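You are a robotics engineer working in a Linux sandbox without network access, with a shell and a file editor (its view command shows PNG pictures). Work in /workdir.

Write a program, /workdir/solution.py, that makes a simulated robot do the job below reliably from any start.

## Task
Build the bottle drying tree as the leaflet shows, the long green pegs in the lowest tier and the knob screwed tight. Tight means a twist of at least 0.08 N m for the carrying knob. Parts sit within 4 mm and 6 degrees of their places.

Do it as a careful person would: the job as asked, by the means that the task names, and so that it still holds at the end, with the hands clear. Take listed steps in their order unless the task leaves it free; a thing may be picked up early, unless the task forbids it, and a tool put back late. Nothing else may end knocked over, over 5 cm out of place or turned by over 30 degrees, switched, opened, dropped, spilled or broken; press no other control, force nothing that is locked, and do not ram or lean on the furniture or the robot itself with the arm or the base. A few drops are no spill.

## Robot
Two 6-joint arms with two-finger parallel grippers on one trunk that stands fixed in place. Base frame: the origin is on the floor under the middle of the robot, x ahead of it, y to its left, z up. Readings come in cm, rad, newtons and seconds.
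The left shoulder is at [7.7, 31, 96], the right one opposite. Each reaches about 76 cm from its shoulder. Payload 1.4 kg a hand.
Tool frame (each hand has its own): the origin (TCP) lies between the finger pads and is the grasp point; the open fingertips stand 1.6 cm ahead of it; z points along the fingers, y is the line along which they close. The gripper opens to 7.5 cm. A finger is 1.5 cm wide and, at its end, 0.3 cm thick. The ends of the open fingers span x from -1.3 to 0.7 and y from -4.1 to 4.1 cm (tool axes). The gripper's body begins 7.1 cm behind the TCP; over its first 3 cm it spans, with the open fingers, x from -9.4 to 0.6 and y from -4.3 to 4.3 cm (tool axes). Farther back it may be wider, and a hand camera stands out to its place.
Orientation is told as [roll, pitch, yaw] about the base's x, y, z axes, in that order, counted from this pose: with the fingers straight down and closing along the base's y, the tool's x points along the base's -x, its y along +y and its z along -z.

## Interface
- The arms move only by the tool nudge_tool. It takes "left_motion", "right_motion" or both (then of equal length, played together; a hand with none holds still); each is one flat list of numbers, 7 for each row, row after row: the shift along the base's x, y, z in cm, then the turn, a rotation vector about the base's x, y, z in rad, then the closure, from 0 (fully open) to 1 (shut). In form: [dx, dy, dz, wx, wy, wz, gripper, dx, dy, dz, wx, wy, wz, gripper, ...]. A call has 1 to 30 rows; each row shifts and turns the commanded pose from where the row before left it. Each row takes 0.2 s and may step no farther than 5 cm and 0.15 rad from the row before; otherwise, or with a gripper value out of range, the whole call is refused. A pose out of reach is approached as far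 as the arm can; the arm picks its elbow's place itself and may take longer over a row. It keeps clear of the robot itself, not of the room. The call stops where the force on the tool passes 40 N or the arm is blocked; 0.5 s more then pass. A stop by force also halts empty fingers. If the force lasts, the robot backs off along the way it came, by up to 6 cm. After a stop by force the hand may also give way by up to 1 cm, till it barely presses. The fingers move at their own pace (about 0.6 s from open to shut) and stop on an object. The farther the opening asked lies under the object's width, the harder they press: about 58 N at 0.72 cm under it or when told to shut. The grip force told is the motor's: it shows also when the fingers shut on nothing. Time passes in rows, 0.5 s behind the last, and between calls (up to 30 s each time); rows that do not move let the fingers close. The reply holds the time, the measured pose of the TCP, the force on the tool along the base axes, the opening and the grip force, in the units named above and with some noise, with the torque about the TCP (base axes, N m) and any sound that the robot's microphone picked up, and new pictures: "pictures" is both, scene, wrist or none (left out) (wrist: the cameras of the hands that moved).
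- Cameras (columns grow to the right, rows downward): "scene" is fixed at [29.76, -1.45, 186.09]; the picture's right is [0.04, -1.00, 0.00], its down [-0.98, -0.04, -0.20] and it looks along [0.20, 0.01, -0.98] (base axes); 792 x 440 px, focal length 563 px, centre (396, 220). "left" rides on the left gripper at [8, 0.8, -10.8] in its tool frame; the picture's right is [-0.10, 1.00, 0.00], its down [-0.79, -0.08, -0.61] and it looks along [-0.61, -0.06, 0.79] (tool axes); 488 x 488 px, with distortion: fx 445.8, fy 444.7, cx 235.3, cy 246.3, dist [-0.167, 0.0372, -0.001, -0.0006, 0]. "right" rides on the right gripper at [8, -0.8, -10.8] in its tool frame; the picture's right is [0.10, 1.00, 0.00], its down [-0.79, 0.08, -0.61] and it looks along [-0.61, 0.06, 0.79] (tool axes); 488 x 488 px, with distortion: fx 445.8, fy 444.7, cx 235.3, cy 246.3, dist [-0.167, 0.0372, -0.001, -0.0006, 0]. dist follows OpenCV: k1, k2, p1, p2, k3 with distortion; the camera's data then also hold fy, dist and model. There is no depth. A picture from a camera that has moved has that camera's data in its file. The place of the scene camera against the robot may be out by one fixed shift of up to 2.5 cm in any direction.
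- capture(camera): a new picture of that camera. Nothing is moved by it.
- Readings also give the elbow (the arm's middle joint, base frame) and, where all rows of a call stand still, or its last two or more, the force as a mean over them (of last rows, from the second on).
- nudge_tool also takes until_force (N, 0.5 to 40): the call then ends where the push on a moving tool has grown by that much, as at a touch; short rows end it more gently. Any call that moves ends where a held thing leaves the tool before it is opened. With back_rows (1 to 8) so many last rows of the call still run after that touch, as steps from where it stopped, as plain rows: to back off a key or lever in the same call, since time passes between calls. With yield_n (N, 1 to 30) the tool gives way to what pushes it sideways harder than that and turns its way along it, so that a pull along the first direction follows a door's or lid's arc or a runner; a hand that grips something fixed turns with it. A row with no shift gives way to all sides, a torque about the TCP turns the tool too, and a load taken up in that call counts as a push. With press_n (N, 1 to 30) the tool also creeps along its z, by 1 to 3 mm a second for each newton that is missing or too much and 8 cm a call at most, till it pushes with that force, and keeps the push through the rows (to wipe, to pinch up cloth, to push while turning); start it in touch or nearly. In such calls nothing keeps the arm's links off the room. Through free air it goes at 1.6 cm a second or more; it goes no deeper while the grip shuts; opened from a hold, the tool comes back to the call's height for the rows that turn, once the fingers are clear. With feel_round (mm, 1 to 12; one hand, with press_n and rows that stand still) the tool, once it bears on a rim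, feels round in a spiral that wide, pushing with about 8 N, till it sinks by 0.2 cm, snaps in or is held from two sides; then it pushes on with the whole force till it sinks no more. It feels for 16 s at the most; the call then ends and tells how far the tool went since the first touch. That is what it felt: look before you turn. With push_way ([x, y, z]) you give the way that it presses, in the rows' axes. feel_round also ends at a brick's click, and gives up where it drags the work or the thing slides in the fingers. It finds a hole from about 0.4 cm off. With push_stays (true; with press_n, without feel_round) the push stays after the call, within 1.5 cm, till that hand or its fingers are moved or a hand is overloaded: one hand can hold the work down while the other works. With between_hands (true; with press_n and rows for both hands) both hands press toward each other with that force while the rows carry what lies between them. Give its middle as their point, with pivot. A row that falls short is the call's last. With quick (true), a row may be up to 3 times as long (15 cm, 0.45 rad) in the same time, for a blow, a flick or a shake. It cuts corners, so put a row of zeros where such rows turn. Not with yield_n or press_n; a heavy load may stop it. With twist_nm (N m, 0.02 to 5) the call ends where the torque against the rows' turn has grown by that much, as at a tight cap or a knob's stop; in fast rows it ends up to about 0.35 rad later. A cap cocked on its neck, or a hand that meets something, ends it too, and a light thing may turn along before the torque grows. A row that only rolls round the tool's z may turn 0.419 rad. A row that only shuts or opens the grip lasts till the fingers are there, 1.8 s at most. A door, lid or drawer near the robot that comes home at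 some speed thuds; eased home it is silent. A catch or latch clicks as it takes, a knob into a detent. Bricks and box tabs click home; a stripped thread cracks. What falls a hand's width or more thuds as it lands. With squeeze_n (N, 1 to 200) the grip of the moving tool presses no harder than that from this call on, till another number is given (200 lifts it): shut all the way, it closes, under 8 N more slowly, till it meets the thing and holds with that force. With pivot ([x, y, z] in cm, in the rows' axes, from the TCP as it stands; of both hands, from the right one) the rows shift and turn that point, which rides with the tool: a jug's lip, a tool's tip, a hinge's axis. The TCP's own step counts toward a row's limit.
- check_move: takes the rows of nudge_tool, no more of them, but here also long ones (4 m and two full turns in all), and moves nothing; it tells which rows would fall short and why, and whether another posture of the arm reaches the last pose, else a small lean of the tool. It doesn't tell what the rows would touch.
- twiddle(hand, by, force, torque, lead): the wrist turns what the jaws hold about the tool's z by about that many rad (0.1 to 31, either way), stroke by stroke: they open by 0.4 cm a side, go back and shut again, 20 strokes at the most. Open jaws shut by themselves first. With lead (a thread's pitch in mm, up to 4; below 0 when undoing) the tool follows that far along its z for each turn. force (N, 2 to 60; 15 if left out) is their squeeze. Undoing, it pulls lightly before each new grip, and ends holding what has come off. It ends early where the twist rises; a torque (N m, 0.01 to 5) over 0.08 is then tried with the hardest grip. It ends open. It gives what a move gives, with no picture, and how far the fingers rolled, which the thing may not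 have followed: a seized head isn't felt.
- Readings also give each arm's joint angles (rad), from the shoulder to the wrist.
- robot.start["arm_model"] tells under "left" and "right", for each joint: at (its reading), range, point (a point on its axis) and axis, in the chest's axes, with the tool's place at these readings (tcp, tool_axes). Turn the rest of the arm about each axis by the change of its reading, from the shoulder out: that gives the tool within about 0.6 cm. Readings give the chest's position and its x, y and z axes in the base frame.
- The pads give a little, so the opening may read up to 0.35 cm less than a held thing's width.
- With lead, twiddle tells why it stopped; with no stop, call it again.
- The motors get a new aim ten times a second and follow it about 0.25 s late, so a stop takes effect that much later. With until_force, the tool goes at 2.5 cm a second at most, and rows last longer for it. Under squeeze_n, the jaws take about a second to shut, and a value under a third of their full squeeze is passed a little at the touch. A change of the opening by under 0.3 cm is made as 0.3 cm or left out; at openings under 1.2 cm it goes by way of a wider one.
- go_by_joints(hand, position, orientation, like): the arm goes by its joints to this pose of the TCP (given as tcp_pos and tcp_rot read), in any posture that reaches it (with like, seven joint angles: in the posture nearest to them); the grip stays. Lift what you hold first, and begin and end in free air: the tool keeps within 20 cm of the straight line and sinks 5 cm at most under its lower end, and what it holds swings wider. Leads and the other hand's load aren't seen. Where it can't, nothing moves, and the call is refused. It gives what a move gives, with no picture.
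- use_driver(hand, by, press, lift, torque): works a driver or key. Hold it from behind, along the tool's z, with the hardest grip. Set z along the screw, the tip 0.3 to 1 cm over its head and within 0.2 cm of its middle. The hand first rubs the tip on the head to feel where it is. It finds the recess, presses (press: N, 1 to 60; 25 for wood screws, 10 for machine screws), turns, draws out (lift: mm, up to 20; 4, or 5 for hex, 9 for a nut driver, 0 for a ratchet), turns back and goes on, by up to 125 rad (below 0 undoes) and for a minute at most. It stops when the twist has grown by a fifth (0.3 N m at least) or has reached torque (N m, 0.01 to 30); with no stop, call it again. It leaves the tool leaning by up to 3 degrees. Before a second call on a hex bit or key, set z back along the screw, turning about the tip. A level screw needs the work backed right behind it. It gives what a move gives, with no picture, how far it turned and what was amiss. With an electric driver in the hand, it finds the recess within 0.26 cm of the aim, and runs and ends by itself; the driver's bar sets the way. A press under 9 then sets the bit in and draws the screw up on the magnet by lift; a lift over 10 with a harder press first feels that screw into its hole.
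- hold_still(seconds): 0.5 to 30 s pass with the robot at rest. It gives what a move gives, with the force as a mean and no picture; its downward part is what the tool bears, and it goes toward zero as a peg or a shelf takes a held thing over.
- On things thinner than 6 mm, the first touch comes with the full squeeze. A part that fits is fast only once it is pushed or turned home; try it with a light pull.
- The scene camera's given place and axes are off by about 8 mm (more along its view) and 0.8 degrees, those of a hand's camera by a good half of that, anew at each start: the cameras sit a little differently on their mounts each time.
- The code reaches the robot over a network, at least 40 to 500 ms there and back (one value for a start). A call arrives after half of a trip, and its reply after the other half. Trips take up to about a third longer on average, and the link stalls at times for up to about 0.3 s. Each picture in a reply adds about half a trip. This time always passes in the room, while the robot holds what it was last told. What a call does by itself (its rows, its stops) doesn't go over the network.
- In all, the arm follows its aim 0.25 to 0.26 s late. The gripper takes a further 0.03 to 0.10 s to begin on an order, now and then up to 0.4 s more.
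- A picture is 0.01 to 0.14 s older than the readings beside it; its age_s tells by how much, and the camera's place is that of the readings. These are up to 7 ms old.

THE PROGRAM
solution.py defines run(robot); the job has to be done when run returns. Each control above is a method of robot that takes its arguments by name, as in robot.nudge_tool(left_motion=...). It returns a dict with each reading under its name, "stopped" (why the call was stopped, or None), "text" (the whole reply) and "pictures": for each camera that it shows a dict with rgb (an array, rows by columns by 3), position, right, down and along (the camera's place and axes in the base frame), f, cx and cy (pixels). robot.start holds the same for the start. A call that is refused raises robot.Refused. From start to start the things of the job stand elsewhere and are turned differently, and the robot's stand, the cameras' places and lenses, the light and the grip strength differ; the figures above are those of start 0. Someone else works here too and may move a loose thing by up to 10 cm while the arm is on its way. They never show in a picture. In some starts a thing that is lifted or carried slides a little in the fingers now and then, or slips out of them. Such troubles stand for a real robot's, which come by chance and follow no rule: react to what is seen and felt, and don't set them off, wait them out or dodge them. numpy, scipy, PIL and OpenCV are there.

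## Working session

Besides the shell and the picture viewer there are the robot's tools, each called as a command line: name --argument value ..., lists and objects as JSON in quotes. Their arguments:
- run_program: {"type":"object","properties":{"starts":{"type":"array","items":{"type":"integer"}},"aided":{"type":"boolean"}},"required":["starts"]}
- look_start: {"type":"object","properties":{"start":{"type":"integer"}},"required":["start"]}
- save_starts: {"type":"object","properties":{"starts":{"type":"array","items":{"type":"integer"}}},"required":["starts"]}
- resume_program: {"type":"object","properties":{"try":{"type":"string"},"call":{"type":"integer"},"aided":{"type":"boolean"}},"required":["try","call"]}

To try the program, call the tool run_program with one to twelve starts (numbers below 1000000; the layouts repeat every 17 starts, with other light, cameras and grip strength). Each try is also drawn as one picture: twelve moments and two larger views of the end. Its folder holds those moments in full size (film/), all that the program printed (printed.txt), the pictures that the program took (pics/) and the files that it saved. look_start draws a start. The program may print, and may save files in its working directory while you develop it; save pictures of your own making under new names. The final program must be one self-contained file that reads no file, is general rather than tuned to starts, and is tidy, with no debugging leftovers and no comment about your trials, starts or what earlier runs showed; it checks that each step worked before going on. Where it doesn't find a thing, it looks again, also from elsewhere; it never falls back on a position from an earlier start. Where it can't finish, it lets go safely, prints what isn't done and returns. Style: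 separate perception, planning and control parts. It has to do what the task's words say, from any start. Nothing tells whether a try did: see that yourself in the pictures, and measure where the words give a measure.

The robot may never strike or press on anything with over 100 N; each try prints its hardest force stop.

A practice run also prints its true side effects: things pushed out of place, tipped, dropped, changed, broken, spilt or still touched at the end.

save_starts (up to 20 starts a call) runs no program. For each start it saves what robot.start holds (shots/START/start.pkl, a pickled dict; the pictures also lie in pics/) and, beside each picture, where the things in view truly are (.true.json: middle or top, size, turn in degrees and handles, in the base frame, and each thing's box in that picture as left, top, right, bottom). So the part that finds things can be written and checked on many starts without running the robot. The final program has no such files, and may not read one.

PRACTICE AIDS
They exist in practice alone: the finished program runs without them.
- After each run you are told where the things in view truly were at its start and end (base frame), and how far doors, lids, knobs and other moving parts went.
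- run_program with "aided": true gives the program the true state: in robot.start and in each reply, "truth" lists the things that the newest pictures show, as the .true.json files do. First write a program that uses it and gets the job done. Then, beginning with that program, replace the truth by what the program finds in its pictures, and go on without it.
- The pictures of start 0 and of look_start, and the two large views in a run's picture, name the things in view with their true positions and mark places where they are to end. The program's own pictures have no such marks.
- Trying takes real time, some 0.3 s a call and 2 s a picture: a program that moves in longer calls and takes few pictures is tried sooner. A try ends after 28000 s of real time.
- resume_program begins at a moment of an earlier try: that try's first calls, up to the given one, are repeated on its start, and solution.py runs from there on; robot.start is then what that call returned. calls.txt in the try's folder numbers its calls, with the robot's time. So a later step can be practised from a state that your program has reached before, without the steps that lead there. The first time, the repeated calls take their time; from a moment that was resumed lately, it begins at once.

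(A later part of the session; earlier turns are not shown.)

```bash
cd /workdir && cat src/i_job.py
```

```text
# =============================================================================
# Control 2: looking, taking, seating and screwing
# =============================================================================

TIGHT_TWIST, THREAD_PITCH, KNOB_SQUEEZE, STARTED = 0.08, 0.175, 20, 0.15
SLIDES = np.array([upright(0.0, 0.0, -down, yaw) for down in (0.0, 1.5, 3.0) for yaw in np.radians(range(-45, 45, 15))])
SWINGS = np.radians(range(-60, 61, 15))


class Skills:
    def __init__(self, robot):
        self.world = World(robot.start)
        self.rig, self.stock, self.plan = Rig(robot, self.world), Stock(self.world), Planner(self.world)
        self.hands, self.doubted = list(self.rig.hands.values()), set()

    # ----- moving and looking -----

    def other(self, hand):
        return next(each for each in self.hands if each is not hand)

    def hands_for(self, place):
        """Both hands, the nearer one first."""
        return sorted(self.hands, key=lambda hand: np.linalg.norm(place - hand.arm.chain.root))

    def go(self, hand, posture):
        route = Room(self.world, hand.arm, hand.arm.opening).route(posture)
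        if route is None:
            raise Trouble(f"the {hand.side} arm has no free way")
        hand.travel(route)

    def park(self, *hands):
        """Takes hands out of the way; one that holds something stays over the table."""
        for hand in hands:
            posture = LADEN if self.world.held_by(hand.arm) else PARKED
            if np.abs(hand.arm.posture() - posture).max() > 0.15:
                self.go(hand, posture)

    def look(self, hand, part):
        """Takes a picture with the hand's camera, and measures a part and what it rests on."""
        sight = self.rig.sight(hand.side)
        for each in [*self.world.under(part), part]:
            sight.measure(each)
        return sight

    def tour(self, hand, marks, count, distances, elevations, visited):
        """Pictures of some marks from postures that are easy, yet unlike those visited."""
        for _ in range(count):
            self.park(self.other(hand))
            postures, costs, _ = viewpoints(self.world, hand.arm, marks, distances, elevations)
            if not len(postures) or self.world.held_by(hand.arm):
                return
            if visited:
                costs = costs - 1.5 * np.linalg.norm(postures[:, None] - visited, axis=2).min(1)
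            visited.append(postures[costs.argmin()])
            self.go(hand, visited[-1])
            sight = self.rig.sight(hand.side)
            self.stock.survey(sight)
            self.stock.note(sight)
            yield sight

    def post(self, helper, hand, frame):
        """Sets the helping hand's camera to watch the other hand's work along the frame's z."""
        posture = watching_post(self.world, helper.arm, carry(frame, np.arange(5)[:, None] * EZ), hand.arm.camera.pose()[:3, 3])
        if posture is not None:
            self.go(helper, posture)

    def jolt(self, part, across, yaw):
        """Allows for an unseen move of the thing on the table that a part belongs to."""
        [*self.world.under(part), part][0].loosen(spread_of(across, 0.0, 0.0, yaw))

    # ----- taking a part and putting it down -----

    def reach_for(self, grasp):
        """Brings the open fingers round a part, after a look from close by."""
        hand, arm, part = self.rig.hands[grasp.arm.side], grasp.arm, grasp.part
        hand.open_to(grasp.grips.opening)
        self.go(hand, arm.solve(part.pose() @ grasp.tool @ shift(-EZ * STAND_OFF)))
        if not self.look(hand, part).sees(part):
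            raise Trouble(f"the {part.kind} is not seen where it was", part)
        goal, hand.grips = part.pose() @ grasp.tool, grasp.grips
        hand.glide(goal @ shift(-EZ * 2.5), 1.5)
        hand.glide(goal, 0.7, free=not grasp.grips.dip)
        _log("REACH", _name(part), (inv(goal) @ arm.pose())[:3, 3] * 10)
        return hand

    def shut(self, hand, part, squeeze=FULL_SQUEEZE):
        width = hand.open_to(0.0, squeeze)
        if width < PEG_RADIUS and part not in self.world.tree():
            self.stock.reject(part)
        if not hand.holds_fast():
            raise Trouble(f"the fingers shut to {width:.1f} cm on the {part.kind}", part)

    def withdraw(self, hand):
        """Opens the fingers and draws them back from what they were round."""
        hand.open_to(hand.grips.opening)
        hand.grips = None
        hand.glide(hand.arm.pose() @ shift(-EZ * STAND_OFF), 1.5)

    def pick(self, grasp):
        hand, arm, part, grips = self.reach_for(grasp), grasp.arm, grasp.part, grasp.grips
        self.shut(hand, part)
        self.jolt(part, 0.15, 0.02)
        grip = inv(arm.pose()) @ part.pose() @ grips.flipped @ grips.handle
        grip[1, 3] = 0.0
        grip[:3, :3] = aligning(grip[:3, 2], unit(grip[:3, 2] * [1, 0, 1])) @ grip[:3, :3]
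        part.attach(arm, grip @ inv(grips.handle), 0.0)
        self.loosen_grip(hand, part)
        hand.deliveries = 0
        hand.glide(shift(EZ * LIFT) @ arm.pose(), 0.8, free=False)
        return hand

    def loosen_grip(self, hand, part, scale=1.0):
        """Allows for a slide of the held part between the pads."""
        spread, axis = np.diag(np.square([0.25, 0.08, 0.25, 0.015, 0.05, 0.015])), (part.local @ hand.grips.handle)[:3, 2]
        if "tier" in part.kind:
            spread[3:, 3:] += 0.04 ** 2 * np.outer(axis, axis)
        part.loosen(spread * scale ** 2, hand.grips.handle[:3, 3])

    def see_held(self, hand, part, watchers, base=None):
        """Measures how the part lies in the fingers, searching ever more widely, and where its base stands."""
        slides = SLIDES if "tier" in part.kind else [np.eye(4)]
        for scale, swings in ((1.0, [0.0]), (2.0, SWINGS), (6.0, [0.0])):
            self.loosen_grip(hand, part, scale)
            sights = [self.look(each, base) if base else self.rig.sight(each.side) for each in watchers]
            pads = shift((part.local @ hand.grips.handle)[:3, 3])
            places = [pads @ spin(EY * swing) @ inv(pads) @ part.local @ slide for swing in swings for slide in slides]
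            if len(places) > 1:
                choose_place(sights, part, places, [part])
            if any([sight.measure(part) for sight in sights]):
                return base is None or any(sight.sees(base) for sight in sights)
        raise Trouble(f"the {part.kind} is not seen in the hand")

    def set_down(self, hand, part):
        """Stands the held part on a free and handy place of the table, or else lays it there."""
        world, arm, table = self.world, hand.arm, self.world.table
        with contextlib.suppress(Trouble):
            self.see_held(hand, part, [hand])
        ways = (True,) if part.kind in PEG_LENGTHS else (False, True)
        spot = next(filter(None, (self.plan.spot(arm, part, part.local, hand.grips, lying) for lying in ways)), None)
        if spot is None:
            raise Trouble(f"there is no place to put the {part.kind} down")
        place = inv(table.pose()) @ spot[1]
        _log("DOWN", _name(part), place[:3, 3], np.degrees(np.arccos(np.clip(place[2, 2], -1, 1))))
        self.go(hand, arm.solve(shift(EZ * HOVER) @ spot[1] @ inv(part.local)))
        with contextlib.suppress(Trouble):
            self.see_held(hand, part, [hand])
        hand.glide(shift(-EZ * 0.3) @ table.pose() @ place @ inv(part.local), 0.5, free=False)
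        hand.open_to(hand.grips.opening)
        if place[2, 2] > 0.9:
            part.attach(table, righted(place), spread_of(0.4, 0.01, 0.002, 0.1))
        else:
            part.attach(table, place, spread_of(0.6, 0.1, 0.05, 0.1))
        self.withdraw(hand)
        if not self.look(hand, part).sees(part):
            raise Trouble(f"the {part.kind} is not seen where it was put down", part)

    # ----- putting a part into its seat -----

    def enter(self, hand, part, base, mouth):
        """Starts the held part into the mouth of its seat, after rehearsing the way just short of it."""
        arm, helper, trim, planned = hand.arm, self.other(hand), np.zeros(3), part.local

        def tool_at(height):
            return base.pose() @ mouth @ shift(trim + EZ * height) @ inv(part.local)

        def offset():
            return (inv(base.pose() @ mouth) @ part.pose())[:3, 3]

        self.post(helper, hand, base.pose() @ mouth)
        for _ in range(5):
            if not self.see_held(hand, part, [helper, hand], base):
                raise Trouble(f"the {base.kind} is not seen where it was", base)
            ends = arm.solve(np.array([tool_at(1.8), tool_at(-FITTINGS[part.kind].depth)]))
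            turned = np.linalg.norm(gap(part.local, planned)[3:])
            if not hand.holds_fast() or turned > 0.25 or Room(self.world, arm, arm.opening).slack(ends).min() < -0.03:
                raise Trouble(f"the {part.kind} has slid in the fingers")
            _log("seen", offset() * 10)
            hand.glide(tool_at(1.8), 0.7)
            for gain in (0.9, 0.5):
                hand.run_up(tool_at(1.8), tool_at(0.5))
                miss = offset() - EZ * 0.5
                trim -= gain * miss * [1, 1, 0.5]
                _log("rehearsed", miss * 10)
                if gain > 0.8:
                    self.look(helper, base).measure(part)
            hand.run_up(tool_at(1.4), tool_at(-0.6))
            _log("ENTER", _name(part), _, offset() * 10)
            if -offset()[2] > STARTED + 1.5 * max(np.hypot(*offset()[:2]) - 0.2, 0.0):
                return
            hand.glide(tool_at(1.8), 0.7, free=False)
            self.jolt(base, 0.2, 0.015)
        raise Trouble(f"the {part.kind} doesn't go in")

    def sink(self, hand, part, base, seat):
        """Takes a part that has been started down its seat, the knob onto its thread. Tells how high it still stands."""
        arm, helper, depth, is_knob = hand.arm, self.other(hand), FITTINGS[part.kind].depth, part.kind == "knob"
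        for beyond in (0.2, 0.5):
            if is_knob:
                pivot = part.pose()[:3, 3]
                angle = self.plan.free_turn(arm, pivot, arm.pose(), [part])
                hand.glide(arc(pivot, arm.pose(), -angle, [1.0], -beyond * EZ)[0, 0], 1.2, free=False)
            else:
                hand.glide(base.pose() @ seat @ shift(-EZ * beyond) @ inv(part.local), 0.4, free=False)
            self.jolt(base, 0.3, 0.02)
            base_seen = self.see_held(hand, part, [helper, hand] if is_knob else [helper], base)
            place = inv(base.pose() @ seat) @ part.pose()
            height, aside = place[2, 3], np.hypot(*carry(place, EZ * depth)[:2])
            _log("BOTTOM", place[:3, 3] * 10, aside * 10, base_seen)
            if aside > 0.8 or height > depth - STARTED:
                raise Trouble(f"the {part.kind} has missed its seat", base)
            if is_knob or height < 0.25:
                break
        return height

    def insert(self, hand, part, base, seat):
        """Carries the held part to its seat, puts it in, and looks whether it sits there."""
        helper, mouth = self.other(hand), seat @ shift(EZ * FITTINGS[part.kind].depth)
        hover = base.pose() @ mouth @ shift(EZ * HOVER) @ inv(part.local)
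        self.go(hand, hand.arm.solve(hover))
        try:
            self.enter(hand, part, base, mouth)
            height = self.sink(hand, part, base, seat)
        except Trouble:
            out = (base.pose() @ mouth)[:3, 2]
            hand.glide(shift(out * np.dot(out, gap(hover, hand.arm.pose())[:3])) @ hand.arm.pose(), 0.7, free=False)
            raise
        hand.open_to(hand.grips.opening)
        part.settle(base, seat, spread_of(0.04, 0.15, 0.02, 0.03 * ("tier" in part.kind)), height * (part.kind == "knob"))
        self.doubted.add(part)
        self.withdraw(hand)
        self.jolt(base, 0.15, 0.01)
        if any([self.look(each, part).sees(part) for each in (helper, hand)]):
            self.doubted.remove(part)
        _log("SEATED", _name(part), part not in self.doubted, base.kind, part.misfit() * [10, 10, 10, 57, 57, 57])
        self.park(helper, hand)

    # ----- moving the tree, and screwing -----

    def move_tree(self, angle, drift):
        """Turns and shifts the tree on the table by its uppermost tier, as far as one easy stroke goes."""
        dish = self.world.dish
        for angle, drift in [(share * np.clip(angle, -QUARTER, QUARTER), share * drift) for share in (1.0, 0.7, 0.5, 0.3)]:
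            grasp = self.plan.turning(angle, drift)
            if grasp and grasp.cost < 3 * EASY:
                break
        if grasp is None:
            raise Trouble("the tree can't be moved")
        _log("MOVE", np.degrees(angle), drift, grasp.arm.side, grasp.cost)
        hand, arm, tier = self.reach_for(grasp), grasp.arm, grasp.part
        self.shut(hand, tier)
        self.doubted.update(self.world.strays())
        shares = eased(max(abs(angle) / 0.08, np.linalg.norm(drift) / 0.7))
        hand.follow(arm.solve(arc(dish.pose()[:3, 3], arm.pose(), angle, shares, drift)[0]), free=False)
        dish.local = shift(drift) @ dish.local @ spin(EZ * angle)
        dish.loosen(spread_of(0.4 + 0.04 * np.linalg.norm(drift), 0.0, 0.0, 0.07))
        tier.loosen(spread_of(0.02, 0.1, 0.005, 0.04))
        self.withdraw(hand)
        if not self.look(hand, tier).sees(tier):
            self.doubted.add(dish)
        self.park(hand)

    def follow_tree(self, hand, knob, sweep):
        """Measures the tree after a stroke on its knob. Tells how far it has turned along, and whether the knob was seen."""
        dish, before = self.world.dish, heading(self.world.dish.pose())
        for tier in self.world.tiers():
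            tier.settle(tier.parent, tier.seat, spread_of(0.03, 0.03, 0.008, 0.02))
        self.jolt(dish, 0.4, 0.0)
        knob.loosen(spread_of(0.02, 0.05, 0.005, 0.0))
        sights = [self.rig.sight("scene"), self.rig.sight(hand.side)]
        measure_tree(sights, -np.arange(0.0, sweep + 0.1, 0.1))
        return wrap(before - heading(dish.pose())), sights[1].measure(knob)

    def screw(self, knob):
        """Turns the knob down stroke by stroke, till it twists far harder than it has to or takes the tree along."""
        stroke = self.plan.stroke(knob)
        if stroke is None:
            raise Trouble("the knob can't be reached for turning")
        grasp, sweep = stroke
        _log("STROKE", grasp.arm.side, np.degrees(sweep), np.degrees(np.arccos(-grasp.tool[2, 2])), grasp.cost)
        first = pose(knob.pose()[:3, :3]) @ grasp.tool
        hand, idle, signs, blind = self.reach_for(grasp), [], 0, 0

        def tool_at(angle, sink=0.0):
            return shift(knob.pose()[:3, 3] - sink * EZ) @ spin(-EZ * angle) @ first

        for _ in range(int(2.0 * STUD_HEIGHT / THREAD_PITCH * 2 * np.pi / sweep)):
            if np.linalg.norm(gap(tool_at(0.0), hand.arm.pose())[:3]) > 0.3:
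                hand.glide(tool_at(0.0))
            self.shut(hand, knob, KNOB_SQUEEZE)
            hand.glide(tool_at(sweep, 0.2), 1.5, free=False)
            twist = hand.twist() - np.median(idle or [0.05])
            idle += [hand.twist()] if knob.misfit()[2] > THREAD_PITCH else []
            hand.open_to(grasp.grips.opening)
            hand.glide(tool_at(0.0), 1.8)
            followed, seen = self.follow_tree(hand, knob, sweep)
            signs = signs + 1 if twist > 2 * TIGHT_TWIST or followed > 0.3 * sweep else 0
            blind = 0 if seen else blind + 1
            _log("SCREW", round(knob.misfit()[2] * 10, 2), "twist", round(twist, 2), "followed", round(np.degrees(followed), 1), signs, blind)
            if signs == 2 or blind == 3:
                break
        self.withdraw(hand)
        self.park(hand)
        if signs < 2:
            raise Trouble("the knob hasn't come tight", knob)


# =============================================================================
# The job
# =============================================================================

MOST_STEPS, MOST_SETBACKS = 90, 6
MOST_SHIFT, MOST_TILT = 0.4, np.radians(6)
SEARCH_PLACES = [(x, y) for y in (-42.0, -15.0, 15.0, 42.0) for x in (42.0, 66.0)]
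NAMES = {"green": "long green peg", "white": "short white peg"}


class Job(Skills):
    def __init__(self, robot):
        super().__init__(robot)
        self.sought, self.searched_from = set(), {side: [] for side in SIDES}
        self.calibrated, self.homings, self.tight, self.done = False, 0, False, False

    # ----- knowing where everything is -----

    def take_stock(self):
        """Makes sure of where everything stands, looking again from elsewhere for what is missing."""
        world, stock = self.world, self.stock
        self.park(*self.hands)
        sight = self.rig.sight("scene")
        stock.check(sight)
        stock.gather(sight)
        self.inspect()
        if set(world.lost()) - (set() if self.plan.setbacks else self.sought):
            self.search()
        self.sought = set(world.lost())
        self.park(*self.hands)
        missing = [part.kind for part in world.lost() if part.kind not in PEG_LENGTHS]
        if missing:
            raise Trouble("not found: " + ", ".join(missing))
        stock.conclude()

    def calibrate(self):
        """Learns how the arms and their cameras differ from their readings, in views of the kit from all round."""
        for hand in self.hands:
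            list(self.tour(hand, carry(self.world.dish.pose(), [4 * EZ]), 6, (30.0, 38.0, 46.0), (35, 50, 65, 80), []))
        self.calibrated = True

    def views_of(self, part):
        """Close views of a part from several sides."""
        marks = carry(part.pose(), part.shape.core[::len(part.shape.core) // 8 + 1])
        elevations = (35, 45, 55) if part.parent is self.world.table else (20, 35, 50, 65)
        for hand in self.hands_for(part.middle()):
            yield from self.tour(hand, marks, 3, np.array([23.0, 27.0, 33.0]) + 0.6 * min(part.shape.girth, 10.0), elevations, [])

    def inspect(self):
        """Looks at the parts that are newly found or in doubt, and gives up those that are not there."""
        world, stock = self.world, self.stock
        while True:
            parts = [part for part in world.parts if part in self.doubted or part in stock.finds]
            if not parts:
                return
            part = min(parts, key=lambda part: (part is not world.dish, len(world.under(part)), part.middle()[1]))
            needed, misses = 2 if part in stock.finds else 1, 0
            for sight in self.views_of(part):
                self.doubted -= {each for each in parts if sight.sees(each)}
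                needed, misses = needed - stock.confirms(sight, part), misses + sight.misses(part)
                _log("   view", _name(part), round(stock.sureness(sight.fits[part], part), 2) if sight.sees(part) else None)
                if not needed or misses == 3:
                    break
            self.doubted.discard(part)
            _log("INSPECTED", DEV["calls"], _name(part), "needed", needed, "misses", misses, part.middle(), part.pose()[:3, 2])
            if needed and part in stock.finds:
                stock.reject(part)
            elif needed and misses > 1 and (part.parent is world.table or not world.seated_on(part)):
                part.lose()
            elif part is world.dish and not self.calibrated:
                self.calibrate()
            stock.finds.pop(part, None)

    def search(self):
        """Looks over the table with the hands' cameras, first where the missing parts were last."""
        world = self.world
        hint = np.clip(world.lost()[0].middle()[:2], (42.0, -50.0), (70.0, 50.0))
        places = sorted(SEARCH_PLACES, key=lambda place: np.linalg.norm(place - hint))
        in_dish = [(world.dish.middle()[:2], rank) for rank in (0, 1) if world.dish.placed and world.area]
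        for place, rank in [(hint, 0), *in_dish, *((place, 0) for place in places), (hint, 0)]:
            if not world.lost():
                return
            marks = np.array([[*place, TABLE_HEIGHT + 2.0]])
            hand = self.hands_for(marks[0])[rank]
            for sight in self.tour(hand, marks, 1, (36.0, 44.0, 52.0), (45, 55, 65, 80), self.searched_from[hand.side]):
                self.stock.gather(sight)
                self.inspect()

    # ----- building -----

    def deliver(self, hand):
        """Seats what the hand holds; puts it by if it isn't its turn, or if that can't be done from this grip."""
        world, part, wanted = self.world, self.world.held_by(hand.arm), self.plan.wanted()
        goals, hand.deliveries = [], hand.deliveries + 1
        if wanted and wanted[0] == part.kind and hand.grips.central and hand.holds_fast() and hand.deliveries <= 3:
            goals.append(wanted[1:])
        if part.kind in PEG_LENGTHS and hand.deliveries <= 4:
            racks = sorted(world.of_kind("rack"), key=lambda rack: np.linalg.norm(rack.middle() - hand.arm.chain.root))
            goals += [(rack, world.free_seats(rack)) for rack in racks]
        for base, seats in goals:
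            seat = self.plan.seating(part, hand.grips, base, seats)
            if seat is not None:
                return self.insert(hand, part, base, seat)
        self.set_down(hand, part)

    def clear_up(self):
        """Takes up a stray part, or turns the tree to get at one. Tells whether either could be done."""
        world, grasp = self.world, self.plan.salvage()
        _log("STRAY", DEV["calls"], [(_name(part), part.parent.kind) for part in world.strays()], grasp and (round(grasp.cost, 2), _name(grasp.part), grasp.arm.side, round(np.degrees(np.arccos(-grasp.tool[2, 2]))), grasp.grips.width))
        if grasp:
            self.deliver(self.pick(grasp))
            return True
        near = any(np.linalg.norm(part.middle() - world.dish.middle()) < 2 * DISH_RADIUS for part in world.strays())
        angle = self.plan.turn_for(self.plan.salvage, None) if near and world.tiers() else 0.0
        if angle:
            self.move_tree(angle, np.zeros(3))
        return bool(angle)

    def bring(self, kind, base, seats):
        """Takes the next part, or first turns the tree or fetches the part where that makes it easier."""
        world, plan = self.world, self.plan
        parts = [part for part in world.of_kind(kind) if part not in world.tree() + world.strays()]
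        picks = plan.picks(parts)
        grasp = plan.transfer(picks, base, seats)
        _log("BRING", kind, grasp and (round(grasp.cost, 2), _name(grasp.part), grasp.arm.side, round(np.degrees(np.arccos(-grasp.tool[2, 2])))))
        if kind in PEG_LENGTHS and (grasp is None or grasp.cost > EASY):
            angle = plan.turn_for(lambda: plan.transfer(picks, base, seats), grasp)
            if angle:
                return self.move_tree(angle, np.clip(plan.way_home(), -2.0, 2.0))
        if grasp is None:
            picks = plan.picks(parts, anyhow=True)
            grasp = plan.transfer(picks, base, seats) if kind in PEG_LENGTHS else plan.fetching(picks)
            _log("FETCH", grasp and (_name(grasp.part), grasp.arm.side, grasp.cost, grasp.grips.width))
        if grasp is None:
            for part in world.strays() if plan.setbacks == 2 else ():
                self.stock.reject(part)
            raise Trouble(f"no {NAMES.get(kind, kind)} can be found and brought to the tree", *world.strays())
        self.deliver(self.pick(grasp))

    def tighten(self):
        """Screws the knob tight, and has every part of the tree measured anew."""
        tree = self.world.tree()
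        self.screw(self.world.of_kind("knob")[0])
        self.tight, self.doubted = True, set(tree)
        for part in tree[1:]:
            part.settle(part.parent, part.seat, spread_of(0.05, 0.15, 0.015, 0.02 * ("tier" in part.kind)))

    def step(self):
        """Does the next thing that the leaflet asks for."""
        world, plan = self.world, self.plan
        self.take_stock()
        holder = next((hand for hand in self.hands if world.held_by(hand.arm)), None)
        self.tight = self.tight and world.of_kind("knob")[0] in world.tree()
        if holder:
            self.deliver(holder)
        elif world.strays() and self.clear_up():
            return
        elif world.tiers() and self.homings < 3 and np.linalg.norm(plan.way_home()) > 3.5:
            self.homings += 1
            self.move_tree(0.0, plan.way_home())
        elif plan.wanted():
            self.bring(*plan.wanted())
        elif not self.tight:
            self.tighten()
        else:
            self.done = True

    def recover(self, trouble):
        """After trouble: notes what is in doubt or has left the fingers, and frees a hand that is round something."""
        world = self.world
        self.doubted.update(each for part in trouble.parts for each in [*world.under(part), part])
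        for hand in self.hands:
            part = world.held_by(hand.arm)
            if part and hand.open_to(0.0) < PEG_RADIUS:
                part.lose()
                hand.grips = None
                self.doubted.update(each for each in world.parts if each.shape.girth > 2 and np.linalg.norm(each.middle() - part.middle()) < 20)
            elif part is None and hand.grips:
                self.withdraw(hand)

    def build(self):
        trouble = None
        for _ in range(MOST_STEPS):
            try:
                if trouble:
                    self.recover(trouble)
                self.step()
                trouble, self.plan.setbacks = None, 0
                checkpoint(self, "step")
            except Trouble as setback:
                print("Setback:", setback)
                _log("TROUBLE", DEV["calls"], setback)
                trouble, self.plan.setbacks = setback, self.plan.setbacks + 1
                checkpoint(self, "trouble")
            if self.done or self.plan.setbacks > MOST_SETBACKS:
                break

    def let_go(self):
        """Puts down what a hand still holds, and takes both hands clear."""
        with contextlib.suppress(Trouble):
            self.recover(Trouble("the job is given up"))
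            for hand in self.hands:
                if self.world.held_by(hand.arm):
                    self.set_down(hand, self.world.held_by(hand.arm))
        for hand in self.hands:
            with contextlib.suppress(Trouble):
                self.park(hand)

    def shortfalls(self):
        """What isn't done, as far as the robot has seen."""
        tree = self.world.tree()[1:]
        left = collections.Counter(NAMES.get(part.kind, part.kind) for part in self.world.kit[1:] if part.kind != "rack" and part not in tree)
        faults = [f"{count} x {name} not on the tree" for name, count in left.items()]
        faults += [f"a {NAMES.get(part.kind, part.kind)} sits badly" for part in tree
                   if np.linalg.norm(part.misfit()[:3]) > MOST_SHIFT or np.linalg.norm(part.misfit()[3:5]) > MOST_TILT]
        return faults + ([] if self.tight else ["the knob is not screwed tight"])


def run(robot):
    job = Job(robot)
    job.build()
    job.let_go()
    faults = job.shortfalls()
    print("Not done: " + "; ".join(faults) if faults else "The tree is built and the knob is tight.")
```

```bash
cd /workdir && cat src/a_geometry.py src/c_arm.py
```

```text
import collections
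import contextlib
import functools

import cv2
import numpy as np
from scipy.sparse.csgraph import dijkstra
from scipy.spatial.transform import Rotation

# =============================================================================
# Geometry (lengths in cm, angles in rad, poses as 4 x 4 matrices)
# =============================================================================

EX, EY, EZ = np.eye(3)
QUARTER = np.pi / 2


def unit(v):
    v = np.asarray(v, float)
    return v / np.maximum(np.linalg.norm(v, axis=-1, keepdims=True), 1e-12)


def cross(a, b):
    a, b = np.asarray(a), np.asarray(b)
    return np.stack([a[..., 1] * b[..., 2] - a[..., 2] * b[..., 1],
                     a[..., 2] * b[..., 0] - a[..., 0] * b[..., 2],
                     a[..., 0] * b[..., 1] - a[..., 1] * b[..., 0]], -1)


def skew(v):
    return np.array([[0.0, -v[2], v[1]], [v[2], 0.0, -v[0]], [-v[1], v[0], 0.0]])


def rot(vector):
    """Rotation matrix of a rotation vector."""
    return cv2.Rodrigues(np.asarray(vector, float).reshape(3, 1))[0]


def rotvec(matrix):
    return Rotation.from_matrix(matrix).as_rotvec()


def pose(rotation=np.eye(3), place=(0.0, 0.0, 0.0)):
    out = np.eye(4)
    out[:3, :3], out[:3, 3] = rotation, place
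    return out


def turns(axis, angles):
    """Rotation matrices about one of the base axes."""
    angles = np.asarray(angles, float)
    i, j = (axis + 1) % 3, (axis + 2) % 3
    out = np.zeros(angles.shape + (3, 3))
    out[..., axis, axis] = 1
    out[..., i, i] = out[..., j, j] = np.cos(angles)
    out[..., j, i], out[..., i, j] = np.sin(angles), -np.sin(angles)
    return out


def poses(rotations, places):
    out = np.zeros(np.broadcast_shapes(np.shape(rotations)[:-2], np.shape(places)[:-1]) + (4, 4))
    out[..., :3, :3], out[..., :3, 3], out[..., 3, 3] = rotations, places, 1
    return out


def shift(*vector):
    return pose(place=np.ravel(vector))


def spin(vector):
    return pose(rot(vector))


def inv(frame):
    return pose(frame[:3, :3].T, -frame[:3, :3].T @ frame[:3, 3])


def carry(frame, points):
    return np.asarray(points, float) @ frame[:3, :3].T + frame[:3, 3]


def stepped(frame, step):
    """The frame shifted by step[:3] and turned about its origin by step[3:], in its parent's axes."""
    return pose(rot(step[3:]) @ frame[:3, :3], frame[:3, 3] + step[:3])


def gap(target, frame):
    """The step that takes frame to target."""
    return np.r_[target[:3, 3] - frame[:3, 3], rotvec(target[:3, :3] @ frame[:3, :3].T)]


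def lever(arm):
    """Turns a step about one point into the same step about a point that lies `arm` from it."""
    out = np.eye(6)
    out[:3, 3:] = -skew(arm)
    return out


def both(rotation):
    """Turns the shift and the turn of a step alike."""
    return np.kron(np.eye(2), rotation)


def orthonormal(matrix):
    u, _, vt = np.linalg.svd(matrix)
    return u @ vt


def aligning(a, b):
    """The least rotation that turns direction a into direction b."""
    axis = cross(a, b)
    return rot(unit(axis) * np.arctan2(np.linalg.norm(axis), np.dot(a, b)))


def wrap(angle, period=2 * np.pi):
    return (angle + period / 2) % period - period / 2


def heading(frame):
    return float(np.arctan2(frame[1, 0] - frame[0, 1], frame[0, 0] + frame[1, 1]))


def upright(x, y, z, yaw):
    return pose(rot(EZ * yaw), (x, y, z))


def righted(frame):
    """The pose on z = 0 that a thing comes to when it is let go nearly upright."""
    return upright(frame[0, 3], frame[1, 3], 0.0, heading(frame))


def spins(period, count):
    """Poses evenly turned about z."""
    return poses(turns(2, np.arange(count) * period / count), np.zeros(3))


# =============================================================================
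# The arm's kinematics
# =============================================================================

SIDES = ("left", "right")
REAL_JOINTS = [0, 1, 3, 4, 5, 6]
FINGERS_DOWN = np.diag([-1.0, 1.0, -1.0])
SHOULDER_OUT, UPPER_ARM, FOREARM, WRIST_DROP = 2.0, 26.4, np.array([24.5, 0.0, 6.0]), 7.4
TCP_FROM_WRIST = np.array([4.4, 0.0, 16.63])
FULL_OPENING = 7.5


class Chain:
    """One arm as its maker describes it. All methods also take stacks of postures."""

    def __init__(self, start, side):
        model = start["arm_model"][side]
        first, second = np.array(model["point"][:2])
        self.root = np.array(start["chest position"]) + [first[0], first[1], second[2]]
        self.sense = np.sign(model["axis"][0][2])
        self.low, self.high = np.array(model["range"])[REAL_JOINTS].T

    def links(self, q):
        """The frames of the six links; the last is the tool's."""
        q = np.moveaxis(np.asarray(q, float), -1, 0)
        turret = turns(2, self.sense * q[0])
        upper = turret @ turns(1, q[1])
        fore = turret @ turns(1, q[1] + q[2] - QUARTER)
        bracket = turret @ turns(1, q[1] + q[2] + q[3] - np.pi)
        swivel = bracket @ turns(0, -self.sense * (q[4] - QUARTER))
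        tool = swivel @ turns(2, -self.sense * q[5]) @ FINGERS_DOWN
        shoulder = self.root + turret[..., 0] * SHOULDER_OUT
        elbow = shoulder + upper[..., 2] * UPPER_ARM
        knuckle = elbow + fore @ FOREARM
        wrist = knuckle - bracket[..., 2] * WRIST_DROP
        return [poses(turret, self.root), poses(upper, shoulder), poses(fore, elbow), poses(bracket, knuckle),
                poses(swivel, wrist), poses(tool, wrist + tool @ TCP_FROM_WRIST)]

    def tool(self, q):
        return self.links(q)[5]

    def axes(self, q):
        """Points on the joints' axes, their directions, and the link frames, for one posture."""
        links = self.links(q)
        points = np.array([links[k][:3, 3] for k in (0, 1, 2, 3, 4, 4)])
        across = links[0][:3, 1]
        return points, np.array([self.sense * EZ, across, across, across, -self.sense * links[3][:3, 0],
                                 self.sense * links[5][:3, 2]]), links

    def jacobian(self, q):
        points, axes, links = self.axes(q)
        return np.vstack([cross(axes, links[5][:3, 3] - points).T, axes.T])

    def gravity(self, q):
        """The torque in N m that the arm's weight puts on each joint."""
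        points, axes, links = self.axes(q)
        centres = np.array([points[0], points[1:3].mean(0), points[2:4].mean(0), points[3:5].mean(0), points[4],
                            carry(links[5], (-4.0, 0.0, -9.0))])
        weights = np.array([0.0, 1.3, 0.9, 0.45, 0.35, 0.75])[:, None] * [0.0, 0.0, -0.0981]
        return np.array([cross(centres[k:] - points[k], weights[k:]).sum(0) @ axes[k] for k in range(6)])

    def solve(self, tool):
        """The posture for a tool pose; one that is out of reach comes out with a straight elbow."""
        wrist = tool[..., :3, 3] - tool[..., :3, :3] @ TCP_FROM_WRIST - self.root
        azimuth = np.arctan2(wrist[..., 1], wrist[..., 0])
        m = turns(2, -azimuth) @ tool[..., :3, :3] @ FINGERS_DOWN
        pitch = np.arctan2(m[..., 0, 2], m[..., 2, 2])
        lean, roll = -np.arcsin(np.clip(m[..., 1, 2], -1, 1)), np.arctan2(m[..., 1, 0], m[..., 1, 1])
        out = np.hypot(wrist[..., 0], wrist[..., 1]) - SHOULDER_OUT + WRIST_DROP * np.sin(pitch)
        up = wrist[..., 2] + WRIST_DROP * np.cos(pitch)
        length = np.linalg.norm(FOREARM)
        bend = np.arccos(np.clip((out ** 2 + up ** 2 - UPPER_ARM ** 2 - length ** 2) / (2 * UPPER_ARM * length), -1, 1))
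        shoulder = np.arctan2(out, up) - np.arctan2(length * np.sin(bend), UPPER_ARM + length * np.cos(bend))
        elbow = bend + np.arctan2(FOREARM[2], FOREARM[0])
        return np.stack([self.sense * azimuth, shoulder, elbow, wrap(pitch + np.pi - shoulder - elbow),
                         QUARTER - self.sense * lean, -self.sense * roll], -1)


def finger_balls():
    """Balls (x, y, z, radius) that fill the finger on the tool's +y side, its pad lying in y = 0."""
    balls = []
    for z, back, thickness in ((1.4, -0.9, 0.4), (0.5, -1.7, 0.55), (-0.5, -2.8, 0.8), (-1.6, -4.0, 1.25),
                               (-2.8, -5.4, 1.8), (-4.2, -7.6, 2.4), (-5.6, -9.4, 2.7)):
        radius = thickness / 2
        count = int(np.ceil((0.6 - back - thickness) / max(0.9, 1.2 * radius))) + 1
        balls += [(x, radius, z, radius) for x in np.linspace(0.6 - radius, back + radius, count)]
    return np.array(balls)


def ball_row(a, b, radius, count):
    return np.c_[np.linspace(a, b, count), np.full(count, radius)]


FINGER_BALLS = finger_balls()
PALM_BALLS = np.vstack([ball_row((x, -2.9, -7.2), (x, 2.9, -7.2), 1.7, 4) for x in (-8.0, -5.6, -3.2, -0.8)]
                       + [ball_row((-4.4, 0, -10.5), (-4.4, 0, -18.0), 3.1, 4),
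                          ball_row((-1.0, 0, -12.3), (6.8, 0, -12.3), 0.9, 7)])
LINK_BALLS = {1: ball_row((0, 0, 8.0), (0, 0, UPPER_ARM), 4.2, 5),
              2: np.r_[ball_row((3.0, 0, 5.0), FOREARM, 3.8, 6)],
              3: ball_row((4.5, 0, -WRIST_DROP), (8.0, 0, -WRIST_DROP), 3.4, 2)}
FINGER_SOLIDS = (block((-0.35, 0.25, 0.6), (1.1, 0.35, 1.1)) + block((-1.1, 0.55, -1.0), (1.8, 0.65, 1.0))
                 + block((-2.4, 1.0, -3.0), (3.1, 1.1, 1.1)) + block((-4.4, 1.35, -5.4), (5.1, 1.45, 1.4)))
PALM_SOLIDS = (block((-4.4, 0, -7.2), (5.1, 4.4, 1.7)) + rod((-4.4, 0, -8.5), (-4.4, 0, -20.0), 3.1)
               + block((3.0, 0, -12.6), (4.6, 0.9, 0.6)))
LINK_SOLIDS = {1: rod((0, 0, -4.0), (0, 0, UPPER_ARM + 4), 4.2), 2: rod((0, 0, 5.0), FOREARM + 3.5 * EX, 3.8),
               3: rod((3.0, 0, -WRIST_DROP), (10.0, 0, -WRIST_DROP), 3.4)}
MIRROR = spin(EX * np.pi) @ np.diag([1.0, 1.0, -1.0, 1.0])
```

```bash
cd /workdir && cat src/f_stock.py src/h_control.py
```

```text
# =============================================================================
# Perception 3: taking stock of the kit
# =============================================================================

Stances = collections.namedtuple("Stances", "poses spread reach least_share")


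def standing(symmetry, count):
    return Stances(spins(2 * np.pi / symmetry, count), spread_of(4.0, 0.01, 0.002, 0.15 if count > 1 else 0.001), 92.0, 0.6)


def fallen(kind, tilt):
    return Stances(spins(2 * np.pi, 24 if tilt < 180 else 1) @ tipped(kind, tilt), spread_of(4.0, 0.7, 0.12, 0.15), 92.0, 0.4)


def level(kind, height):
    return Stances(spins(np.pi, 24) @ shift(height * EZ) @ tipped(kind, 90), spread_of(4.0, 1.5, 0.15, 0.1), 77.0, 0.4)


STANCES = {"bare dish": [standing(1, 1)], "dish": [standing(1, 1)], "rack": [standing(2, 15)], "bare tier": [standing(4, 6)],
           "tier": [standing(4, 6), fallen("tier", 116), fallen("tier", 58)],
           "top tier": [standing(4, 6), fallen("top tier", 116), fallen("top tier", 58)],
           "knob": [standing(1, 1), fallen("knob", 180), fallen("knob", 90), fallen("knob", 62)],
           **{kind: [level(kind, 0.9), level(kind, RACK_HEIGHT)] for kind in PEG_LENGTHS}}
PLUG_TURNS = np.arange(30) * QUARTER / 30
SURE = 1.3


class Stock:
    """Finds the parts, and gathers from close views what tells them apart."""

    def __init__(self, world):
        self.world, self.evidence, self.overseen = world, {}, set()
        self.finds, self.mistakes = {}, []

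    def survey(self, sight):
        """Measures all the known parts but the pegs; the big ones first."""
        if self.world.dish.placed:
            measure_tree([sight])
        for part in sorted(self.world.parts, key=lambda part: -part.shape.girth):
            if part.kind not in ("peg", *PEG_LENGTHS):
                sight.sees(part)

    def check(self, sight):
        """Measures what stands on the table in the scene camera's picture, and gives up what has gone from its place in it."""
        for part in sorted(self.world.on(self.world.table), key=lambda part: -part.shape.girth):
            if part.kind not in PEG_LENGTHS and sight.sees(part):
                self.overseen.add(part)
            elif part in self.overseen and sight.misses(part):
                self.overseen.remove(part)
                part.lose()

    # ----- finding -----

    def gather(self, sight):
        """Searches a picture for the parts whose places are not known. What it finds is still to be confirmed."""
        absent = set()
        for part in self.world.lost():
            if part.kind == "dish" and not self.world.tiers():
                part.kind = "bare dish"
                del self.evidence[part]
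            if part.kind not in absent and not self._find(sight, part):
                absent.add(part.kind)

    def _find(self, sight, part):
        last, hint, best = part.local, part.middle(), (SURE, None)
        for put, sighted, least_share in list(self._guesses(sight, part)):
            put()
            fit = self._can_lie(part, part.pose(), 1.6) and sight.fit(part, sighted)
            if fit and fit.sound and fit.share > least_share and self._can_lie(part, sight.camera.pose() @ fit.frame, 1.6):
                mistaken = sum(np.linalg.norm(part.middle() - place) < 2.5 for kind, place in self.mistakes if kind == part.kind)
                remote = max(np.linalg.norm(part.middle() - hint) - 25.0, 0.0) if self.world.area else 0.0
                best = max(best, (self.sureness(fit, part) - 0.15 * mistaken - 0.002 * remote, put, sighted), key=lambda guess: guess[0])
        if best[1] is None:
            part.attach(None, last, 0.0)
            return False
        best[1]()
        _log("ADOPT", DEV["calls"], _name(part), round(best[0], 2), part.middle(), part.pose()[:3, 2], part.seat is not None)
        sight.measure(part, best[2])
        self.finds[part] = part.middle()
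        return True

    def _can_lie(self, part, frame, doubt):
        """Whether a part that has got loose could lie at the pose: on something, and inside of nothing."""
        world = self.world
        if part.seat is not None or not world.area:
            return True
        others = world.solids([each for each in world.parts if each.rests_on(part)]) + TABLE_TOP.moved(world.table.pose())
        core, edges = (others.clearance(carry(frame, points), np.zeros(1)) for points in (part.shape.core, part.shape.points))
        return np.percentile(core, 20) > -0.5 * doubt and edges.min() < 0.4 + doubt

    def _guesses(self, sight, part):
        """Where a lost part may be: (what puts it there, whether that came from the picture, how much must be in sight)."""
        world = self.world
        for holder, seat in self._open_seats(part):
            spread = spread_of(0.05, 0.7 if part.kind == "knob" else 0.15, 0.07 if holder.kind == "rack" else 0.02, 0.03)
            yield functools.partial(part.settle, holder, seat, spread), False, 0.3
        for stances in STANCES[part.kind][:None if world.area else 1]:
            for frame in sight.search(part.shape, stances.poses, stances.reach):
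                if part.kind == "dish":
                    frame = frame @ spin(EZ * heading(part.local))
                elif part.kind == "rack" and abs(wrap(heading(frame) - heading(part.local))) > QUARTER:
                    frame = frame @ spin(EZ * np.pi)
                yield functools.partial(self._lay, part, frame, stances.spread), True, stances.least_share

    def _open_seats(self, part):
        world = self.world
        tiers = world.tiers() if world.dish.placed else []
        if part.kind in PEG_LENGTHS:
            holders = world.of_kind("rack") + (tiers[:1] if part.kind == "green" else tiers[1:])
            return [(holder, seat) for holder in holders for seat in world.free_seats(holder)]
        if world.dish.placed and part.kind == STACK[len(tiers)]:
            return [(tiers[-1], TIER_SEAT) if tiers else (world.dish, DISH_SEAT)]
        return []

    def _lay(self, part, frame, spread):
        """Takes a part to rest at a pose on the table, or in the dish if that is there."""
        world, holder, middle = self.world, self.world.table, part.shape.core.mean(0)
        if world.area and part is not world.dish and world.dish.placed:
            if np.linalg.norm((carry(frame, middle) - world.dish.local[:3, 3])[:2]) < DISH_RADIUS - 1.0:
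                holder, frame = world.dish, shift(DISH_FLOOR * EZ) @ inv(world.dish.local) @ frame
        part.attach(holder, frame, 0.0)
        part.loosen(spread, middle)

    def sureness(self, fit, part):
        return fit.sureness(part.shape.colour == "red" and part.parent in self.world.kit)

    def confirms(self, sight, part):
        if not sight.sees(part) or part not in self.finds:
            return sight.sees(part)
        return self.sureness(sight.fits[part], part) > SURE - 0.15 and self._can_lie(part, part.pose(), 0.2)

    def reject(self, part):
        """Gives up a part that is not what, or not where, it was taken to be."""
        self.mistakes.append((part.kind, self.finds.pop(part, part.middle())))
        if part.kind.startswith("bare") or not self.world.area:
            for each in [part, *self.world.on(part)]:
                self.evidence.pop(each, None)
        part.lose()

    # ----- telling apart -----

    def note(self, sight):
        """Adds up the signs of the plug's turn on the dish, of plug or stud on a tier, and of the pegs' colours."""
        for part, fit in sight.fits.items():
            weight = min(1.0, 30 / np.linalg.norm(fit.frame[:3, 3])) ** 2
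            if fit.sound and part.kind == "bare dish":
                self._add(part, weight * sight.agreements(part, "plug", [DISH_SEAT @ spin(EZ * a) for a in PLUG_TURNS]))
            elif fit.sound and part.kind == "bare tier":
                self._add(part, weight * np.r_[[sight.agreements(part, kind, [TIER_SEAT])[0] for kind in ("stud", "plug")]])
            elif fit.sound and part.kind == "rack":
                for peg in self.world.on(part):
                    points = carry(fit.frame @ peg.local, SHAPES["green"].core[6:])
                    shown = sight.view.shows(points)
                    green = sight.view.sample(sight.view.colour("green"), sight.view.project(points))
                    self._add(peg, np.array([(green * shown).sum(), shown.sum()]))

    def _add(self, part, signs):
        self.evidence[part] = self.evidence.get(part, 0) + signs

    def conclude(self):
        """Names the parts by the signs, once all have been seen."""
        world, evidence = self.world, self.evidence
        for dish in world.of_kind("bare dish"):
            dish.kind, dish.local = "dish", dish.local @ spin(EZ * wrap(PLUG_TURNS[evidence[dish].argmax()], QUARTER))
            dish.loosen(spread_of(0.0, 0.0, 0.0, 0.05))
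        if world.area:
            return
        tiers = sorted(world.of_kind("bare tier"), key=lambda tier: evidence[tier][0] / (evidence[tier].sum() + 1e-9))
        for tier, kind in zip(tiers, STACK):
            tier.kind = kind
        pegs = sorted(world.of_kind("peg"), key=lambda peg: -evidence[peg][0] / (evidence[peg][1] + 1e-9))
        for rank, peg in enumerate(pegs):
            peg.kind = "green" if rank < 4 else "white"
        places = np.array([part.local[:2, 3] for part in world.on(world.table)])
        world.area = places.min(0), places.max(0)


# =============================================================================
# Control 1: moving soft joints exactly, in spite of their friction
# =============================================================================

FULL_SQUEEZE = 200


class Trouble(Exception):
    """A step that did not work out, and the parts that may not be where they were taken to be."""

    def __init__(self, message, *parts):
        super().__init__(message)
        self.parts = parts


def eased(rows):
    """Shares of a way that takes about so many rows, gentle at both ends."""
    shares = np.linspace(0, 1, int(1.15 * rows) + 3)[1:]
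    return 0.5 * shares + 0.25 * (1 - np.cos(np.pi * shares))


class Friction:
    """How far the aim of each joint has to lead the joint for it to move: a bias, and a band to either side."""

    def __init__(self, chain):
        self.chain = chain
        self.state = np.zeros((6, 2))
        self.cov = np.tile(np.diag([0.005, 0.003]) ** 2, (6, 1, 1))

    def band(self, q):
        load = np.abs(self.chain.gravity(q))
        usual = np.array([5.0, 3.0, 3.0, 6.0, 10.0, 9.0]) + np.array([0.0, 1.1, 1.4, 4.0, 5.0, 0.0]) * load
        return np.maximum(usual * 1e-3 + self.state[:, 1], 0.001)

    def lead(self, q, ways):
        return self.state[:, 0] + ways * self.band(q)

    def learn(self, q, lead, ways, travel):
        """Takes in the leads at which the joints that were driven have come to rest."""
        self.cov += np.diag([0.003, 0.0015]) ** 2 * min(travel, 1.5)
        surprise = np.clip(lead - self.lead(q, ways), -0.012, 0.012)
        for k in np.flatnonzero(ways):
            row = np.array([1.0, ways[k]])
            gain = self.cov[k] @ row / (row @ self.cov[k] @ row + 0.003 ** 2)
            self.state[k] += gain * surprise[k]
            self.cov[k] -= np.outer(gain, row @ self.cov[k])


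class Hand:
    """Drives one arm along true postures."""

    ROW_SHIFT, ROW_TURN, CALL_ROWS = 4.5, 0.14, 30
    ASTRAY = np.repeat([2.0, 0.07], 3)

    def __init__(self, rig, arm):
        self.rig, self.arm, self.side = rig, arm, arm.side
        self.aim = arm.chain.tool(arm.reading)
        self.friction = Friction(arm.chain)
        self.closure, self.squeeze, self.unsure = 0.0, FULL_SQUEEZE, False
        self.grips, self.deliveries = None, 0

    def lead(self):
        return self.arm.chain.solve(self.aim) - self.arm.reading

    def play(self, aims, **options):
        """Sends the aim through the given poses."""
        rows, here = [], self.aim
        for aim in aims:
            step = gap(aim, here)
            count = int(max(np.linalg.norm(step[:3]) / self.ROW_SHIFT, np.linalg.norm(step[3:]) / self.ROW_TURN)) + 1
            rows += [step / count] * count
            here = aim
        for first in range(0, len(rows), self.CALL_ROWS):
            batch = rows[first:first + self.CALL_ROWS]
            motion = [float(value) for row in batch for value in (*row, self.closure)]
            reply = self.rig.call("nudge_tool", **{self.side + "_motion": motion}, **options)
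            if reply["stopped"] or "out of reach" in reply["text"]:
                self.aim, self.unsure = self.arm.chain.tool(self.arm.reading), not reply["stopped"]
                raise Trouble(f"the {self.side} arm didn't get there: {reply['stopped'] or 'out of reach'}")
            for row in batch:
                self.aim = stepped(self.aim, row)

    def follow(self, postures, free=True):
        """Goes through postures that lie a row apart. `free` says that nothing is touched, so friction can be learnt."""
        arm = self.arm
        start, here, lead, drive = arm.reading, arm.posture(), self.lead(), arm.drive
        aims, runs = [], np.zeros(6)
        for posture in postures:
            ways = np.sign(posture - here) * (np.abs(posture - here) > 2e-5)
            turning = np.abs(np.where(ways != 0, self.friction.lead(here, ways), lead) - lead) > 0.008
            if turning.any() and np.abs(posture - here) @ JOINT_REACH < 3.0:
                aims.append(arm.reading_for(here, drive) + np.where(turning, self.friction.lead(here, 0.8 * ways), lead))
            runs = np.where(ways * runs < 0, 0.0, runs) + posture - here
            drive = np.where(ways != 0, ways, drive)
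            lead = np.where(ways != 0, self.friction.lead(posture, ways), lead)
            aims.append(arm.reading_for(posture, drive) + lead)
            here = posture
        arm.drive = drive
        self.play(arm.chain.tool(np.array(aims + aims[-1:])))
        ways = np.sign(runs) * (np.abs(runs) > 0.015)
        usual = np.where(ways != 0, self.friction.lead(arm.reading, ways), self.lead())
        _lead(self, ways, usual, free)
        if free and (self.unsure or np.linalg.norm(gap(self.aim, arm.chain.tool(arm.reading + usual)) / self.ASTRAY) > 1):
            self.aim, self.unsure = arm.chain.tool(arm.reading + usual), not ways.all()
        elif free:
            self.friction.learn(arm.reading, self.lead(), ways, np.linalg.norm(arm.reading - start))

    def travel(self, route, pace=4.0):
        """Goes straight in the joints from posture to posture."""
        postures, here = [], self.arm.posture()
        for there in route:
            shares = eased(np.linalg.norm((there - here) * JOINT_REACH) / pace)
            postures += [here + share * (there - here) for share in shares] + [there]
            here = there
        self.follow(postures[:-1])

    def glide(self, goal, pace=1.0, free=True):
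        """Takes the tool straight to the goal."""
        start = self.arm.pose()
        step = gap(goal, start)
        shares = eased(max(np.linalg.norm(step[:3]), 15 * np.linalg.norm(step[3:])) / pace)
        self.follow(self.arm.solve(np.array([stepped(start, step * share) for share in shares])), free)

    def run_up(self, start, goal):
        """Comes to the goal from a start close by, with every joint under way, which repeats better than a small step."""
        first, last = self.arm.solve(start), self.arm.solve(goal)
        more = np.sign(last - first) * np.maximum(self.friction.band(last) - np.abs(last - first), 0)
        left = np.array([1.0, 1.0, 1.0, 0.75, 0.52, 0.33, 0.18, 0.08, 0.02, 0.0])[:, None]
        self.follow(last + left * (first - last) - left ** 3 * more, free=False)

    def open_to(self, opening, squeeze=FULL_SQUEEZE):
        """Sets the fingers and returns the width at which they have come to rest."""
        self.closure = float(np.clip(1 - opening / FULL_OPENING, 0, 1))
        options = {"squeeze_n": squeeze} if opening == 0 and squeeze != self.squeeze else {}
        self.squeeze = options.get("squeeze_n", self.squeeze)
        self.play([self.aim] * 3, **options)
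        return self.arm.opening

    def holds_fast(self):
        """Whether the fingers stand as wide as the stretch that they were shut on."""
        return -0.5 < self.arm.opening - self.grips.width < 0.3

    def twist(self):
        """The torque about the upright that the tool bears, in N m."""
        return self.rig.reply[self.side + "_ft_torque"][2]


class Rig:
    """The robot's controls and cameras, with every reading passed on to the world."""

    def __init__(self, robot, world):
        self.robot, self.world, self.reply = robot, world, robot.start
        self.hands = {side: Hand(self, arm) for side, arm in world.arms.items()}

    def _ask(self, control, **arguments):
        try:
            return getattr(self.robot, control)(**arguments)
        except self.robot.Refused as refusal:
            raise Trouble(f"{control} was refused: {refusal}") from refusal

    def call(self, control, **arguments):
        self.reply = self._ask(control, **arguments)
        for arm in self.world.arms.values():
            arm.take(self.reply)
        return self.reply

    def sight(self, name):
        picture = self._ask("capture", camera=name)["pictures"][name]
        if name == "scene":
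            return Sight(self.world, self.world.scene_camera, picture)
        self.world.arms[name].take_camera(picture)
        return Sight(self.world, self.world.arms[name].camera, picture)
```

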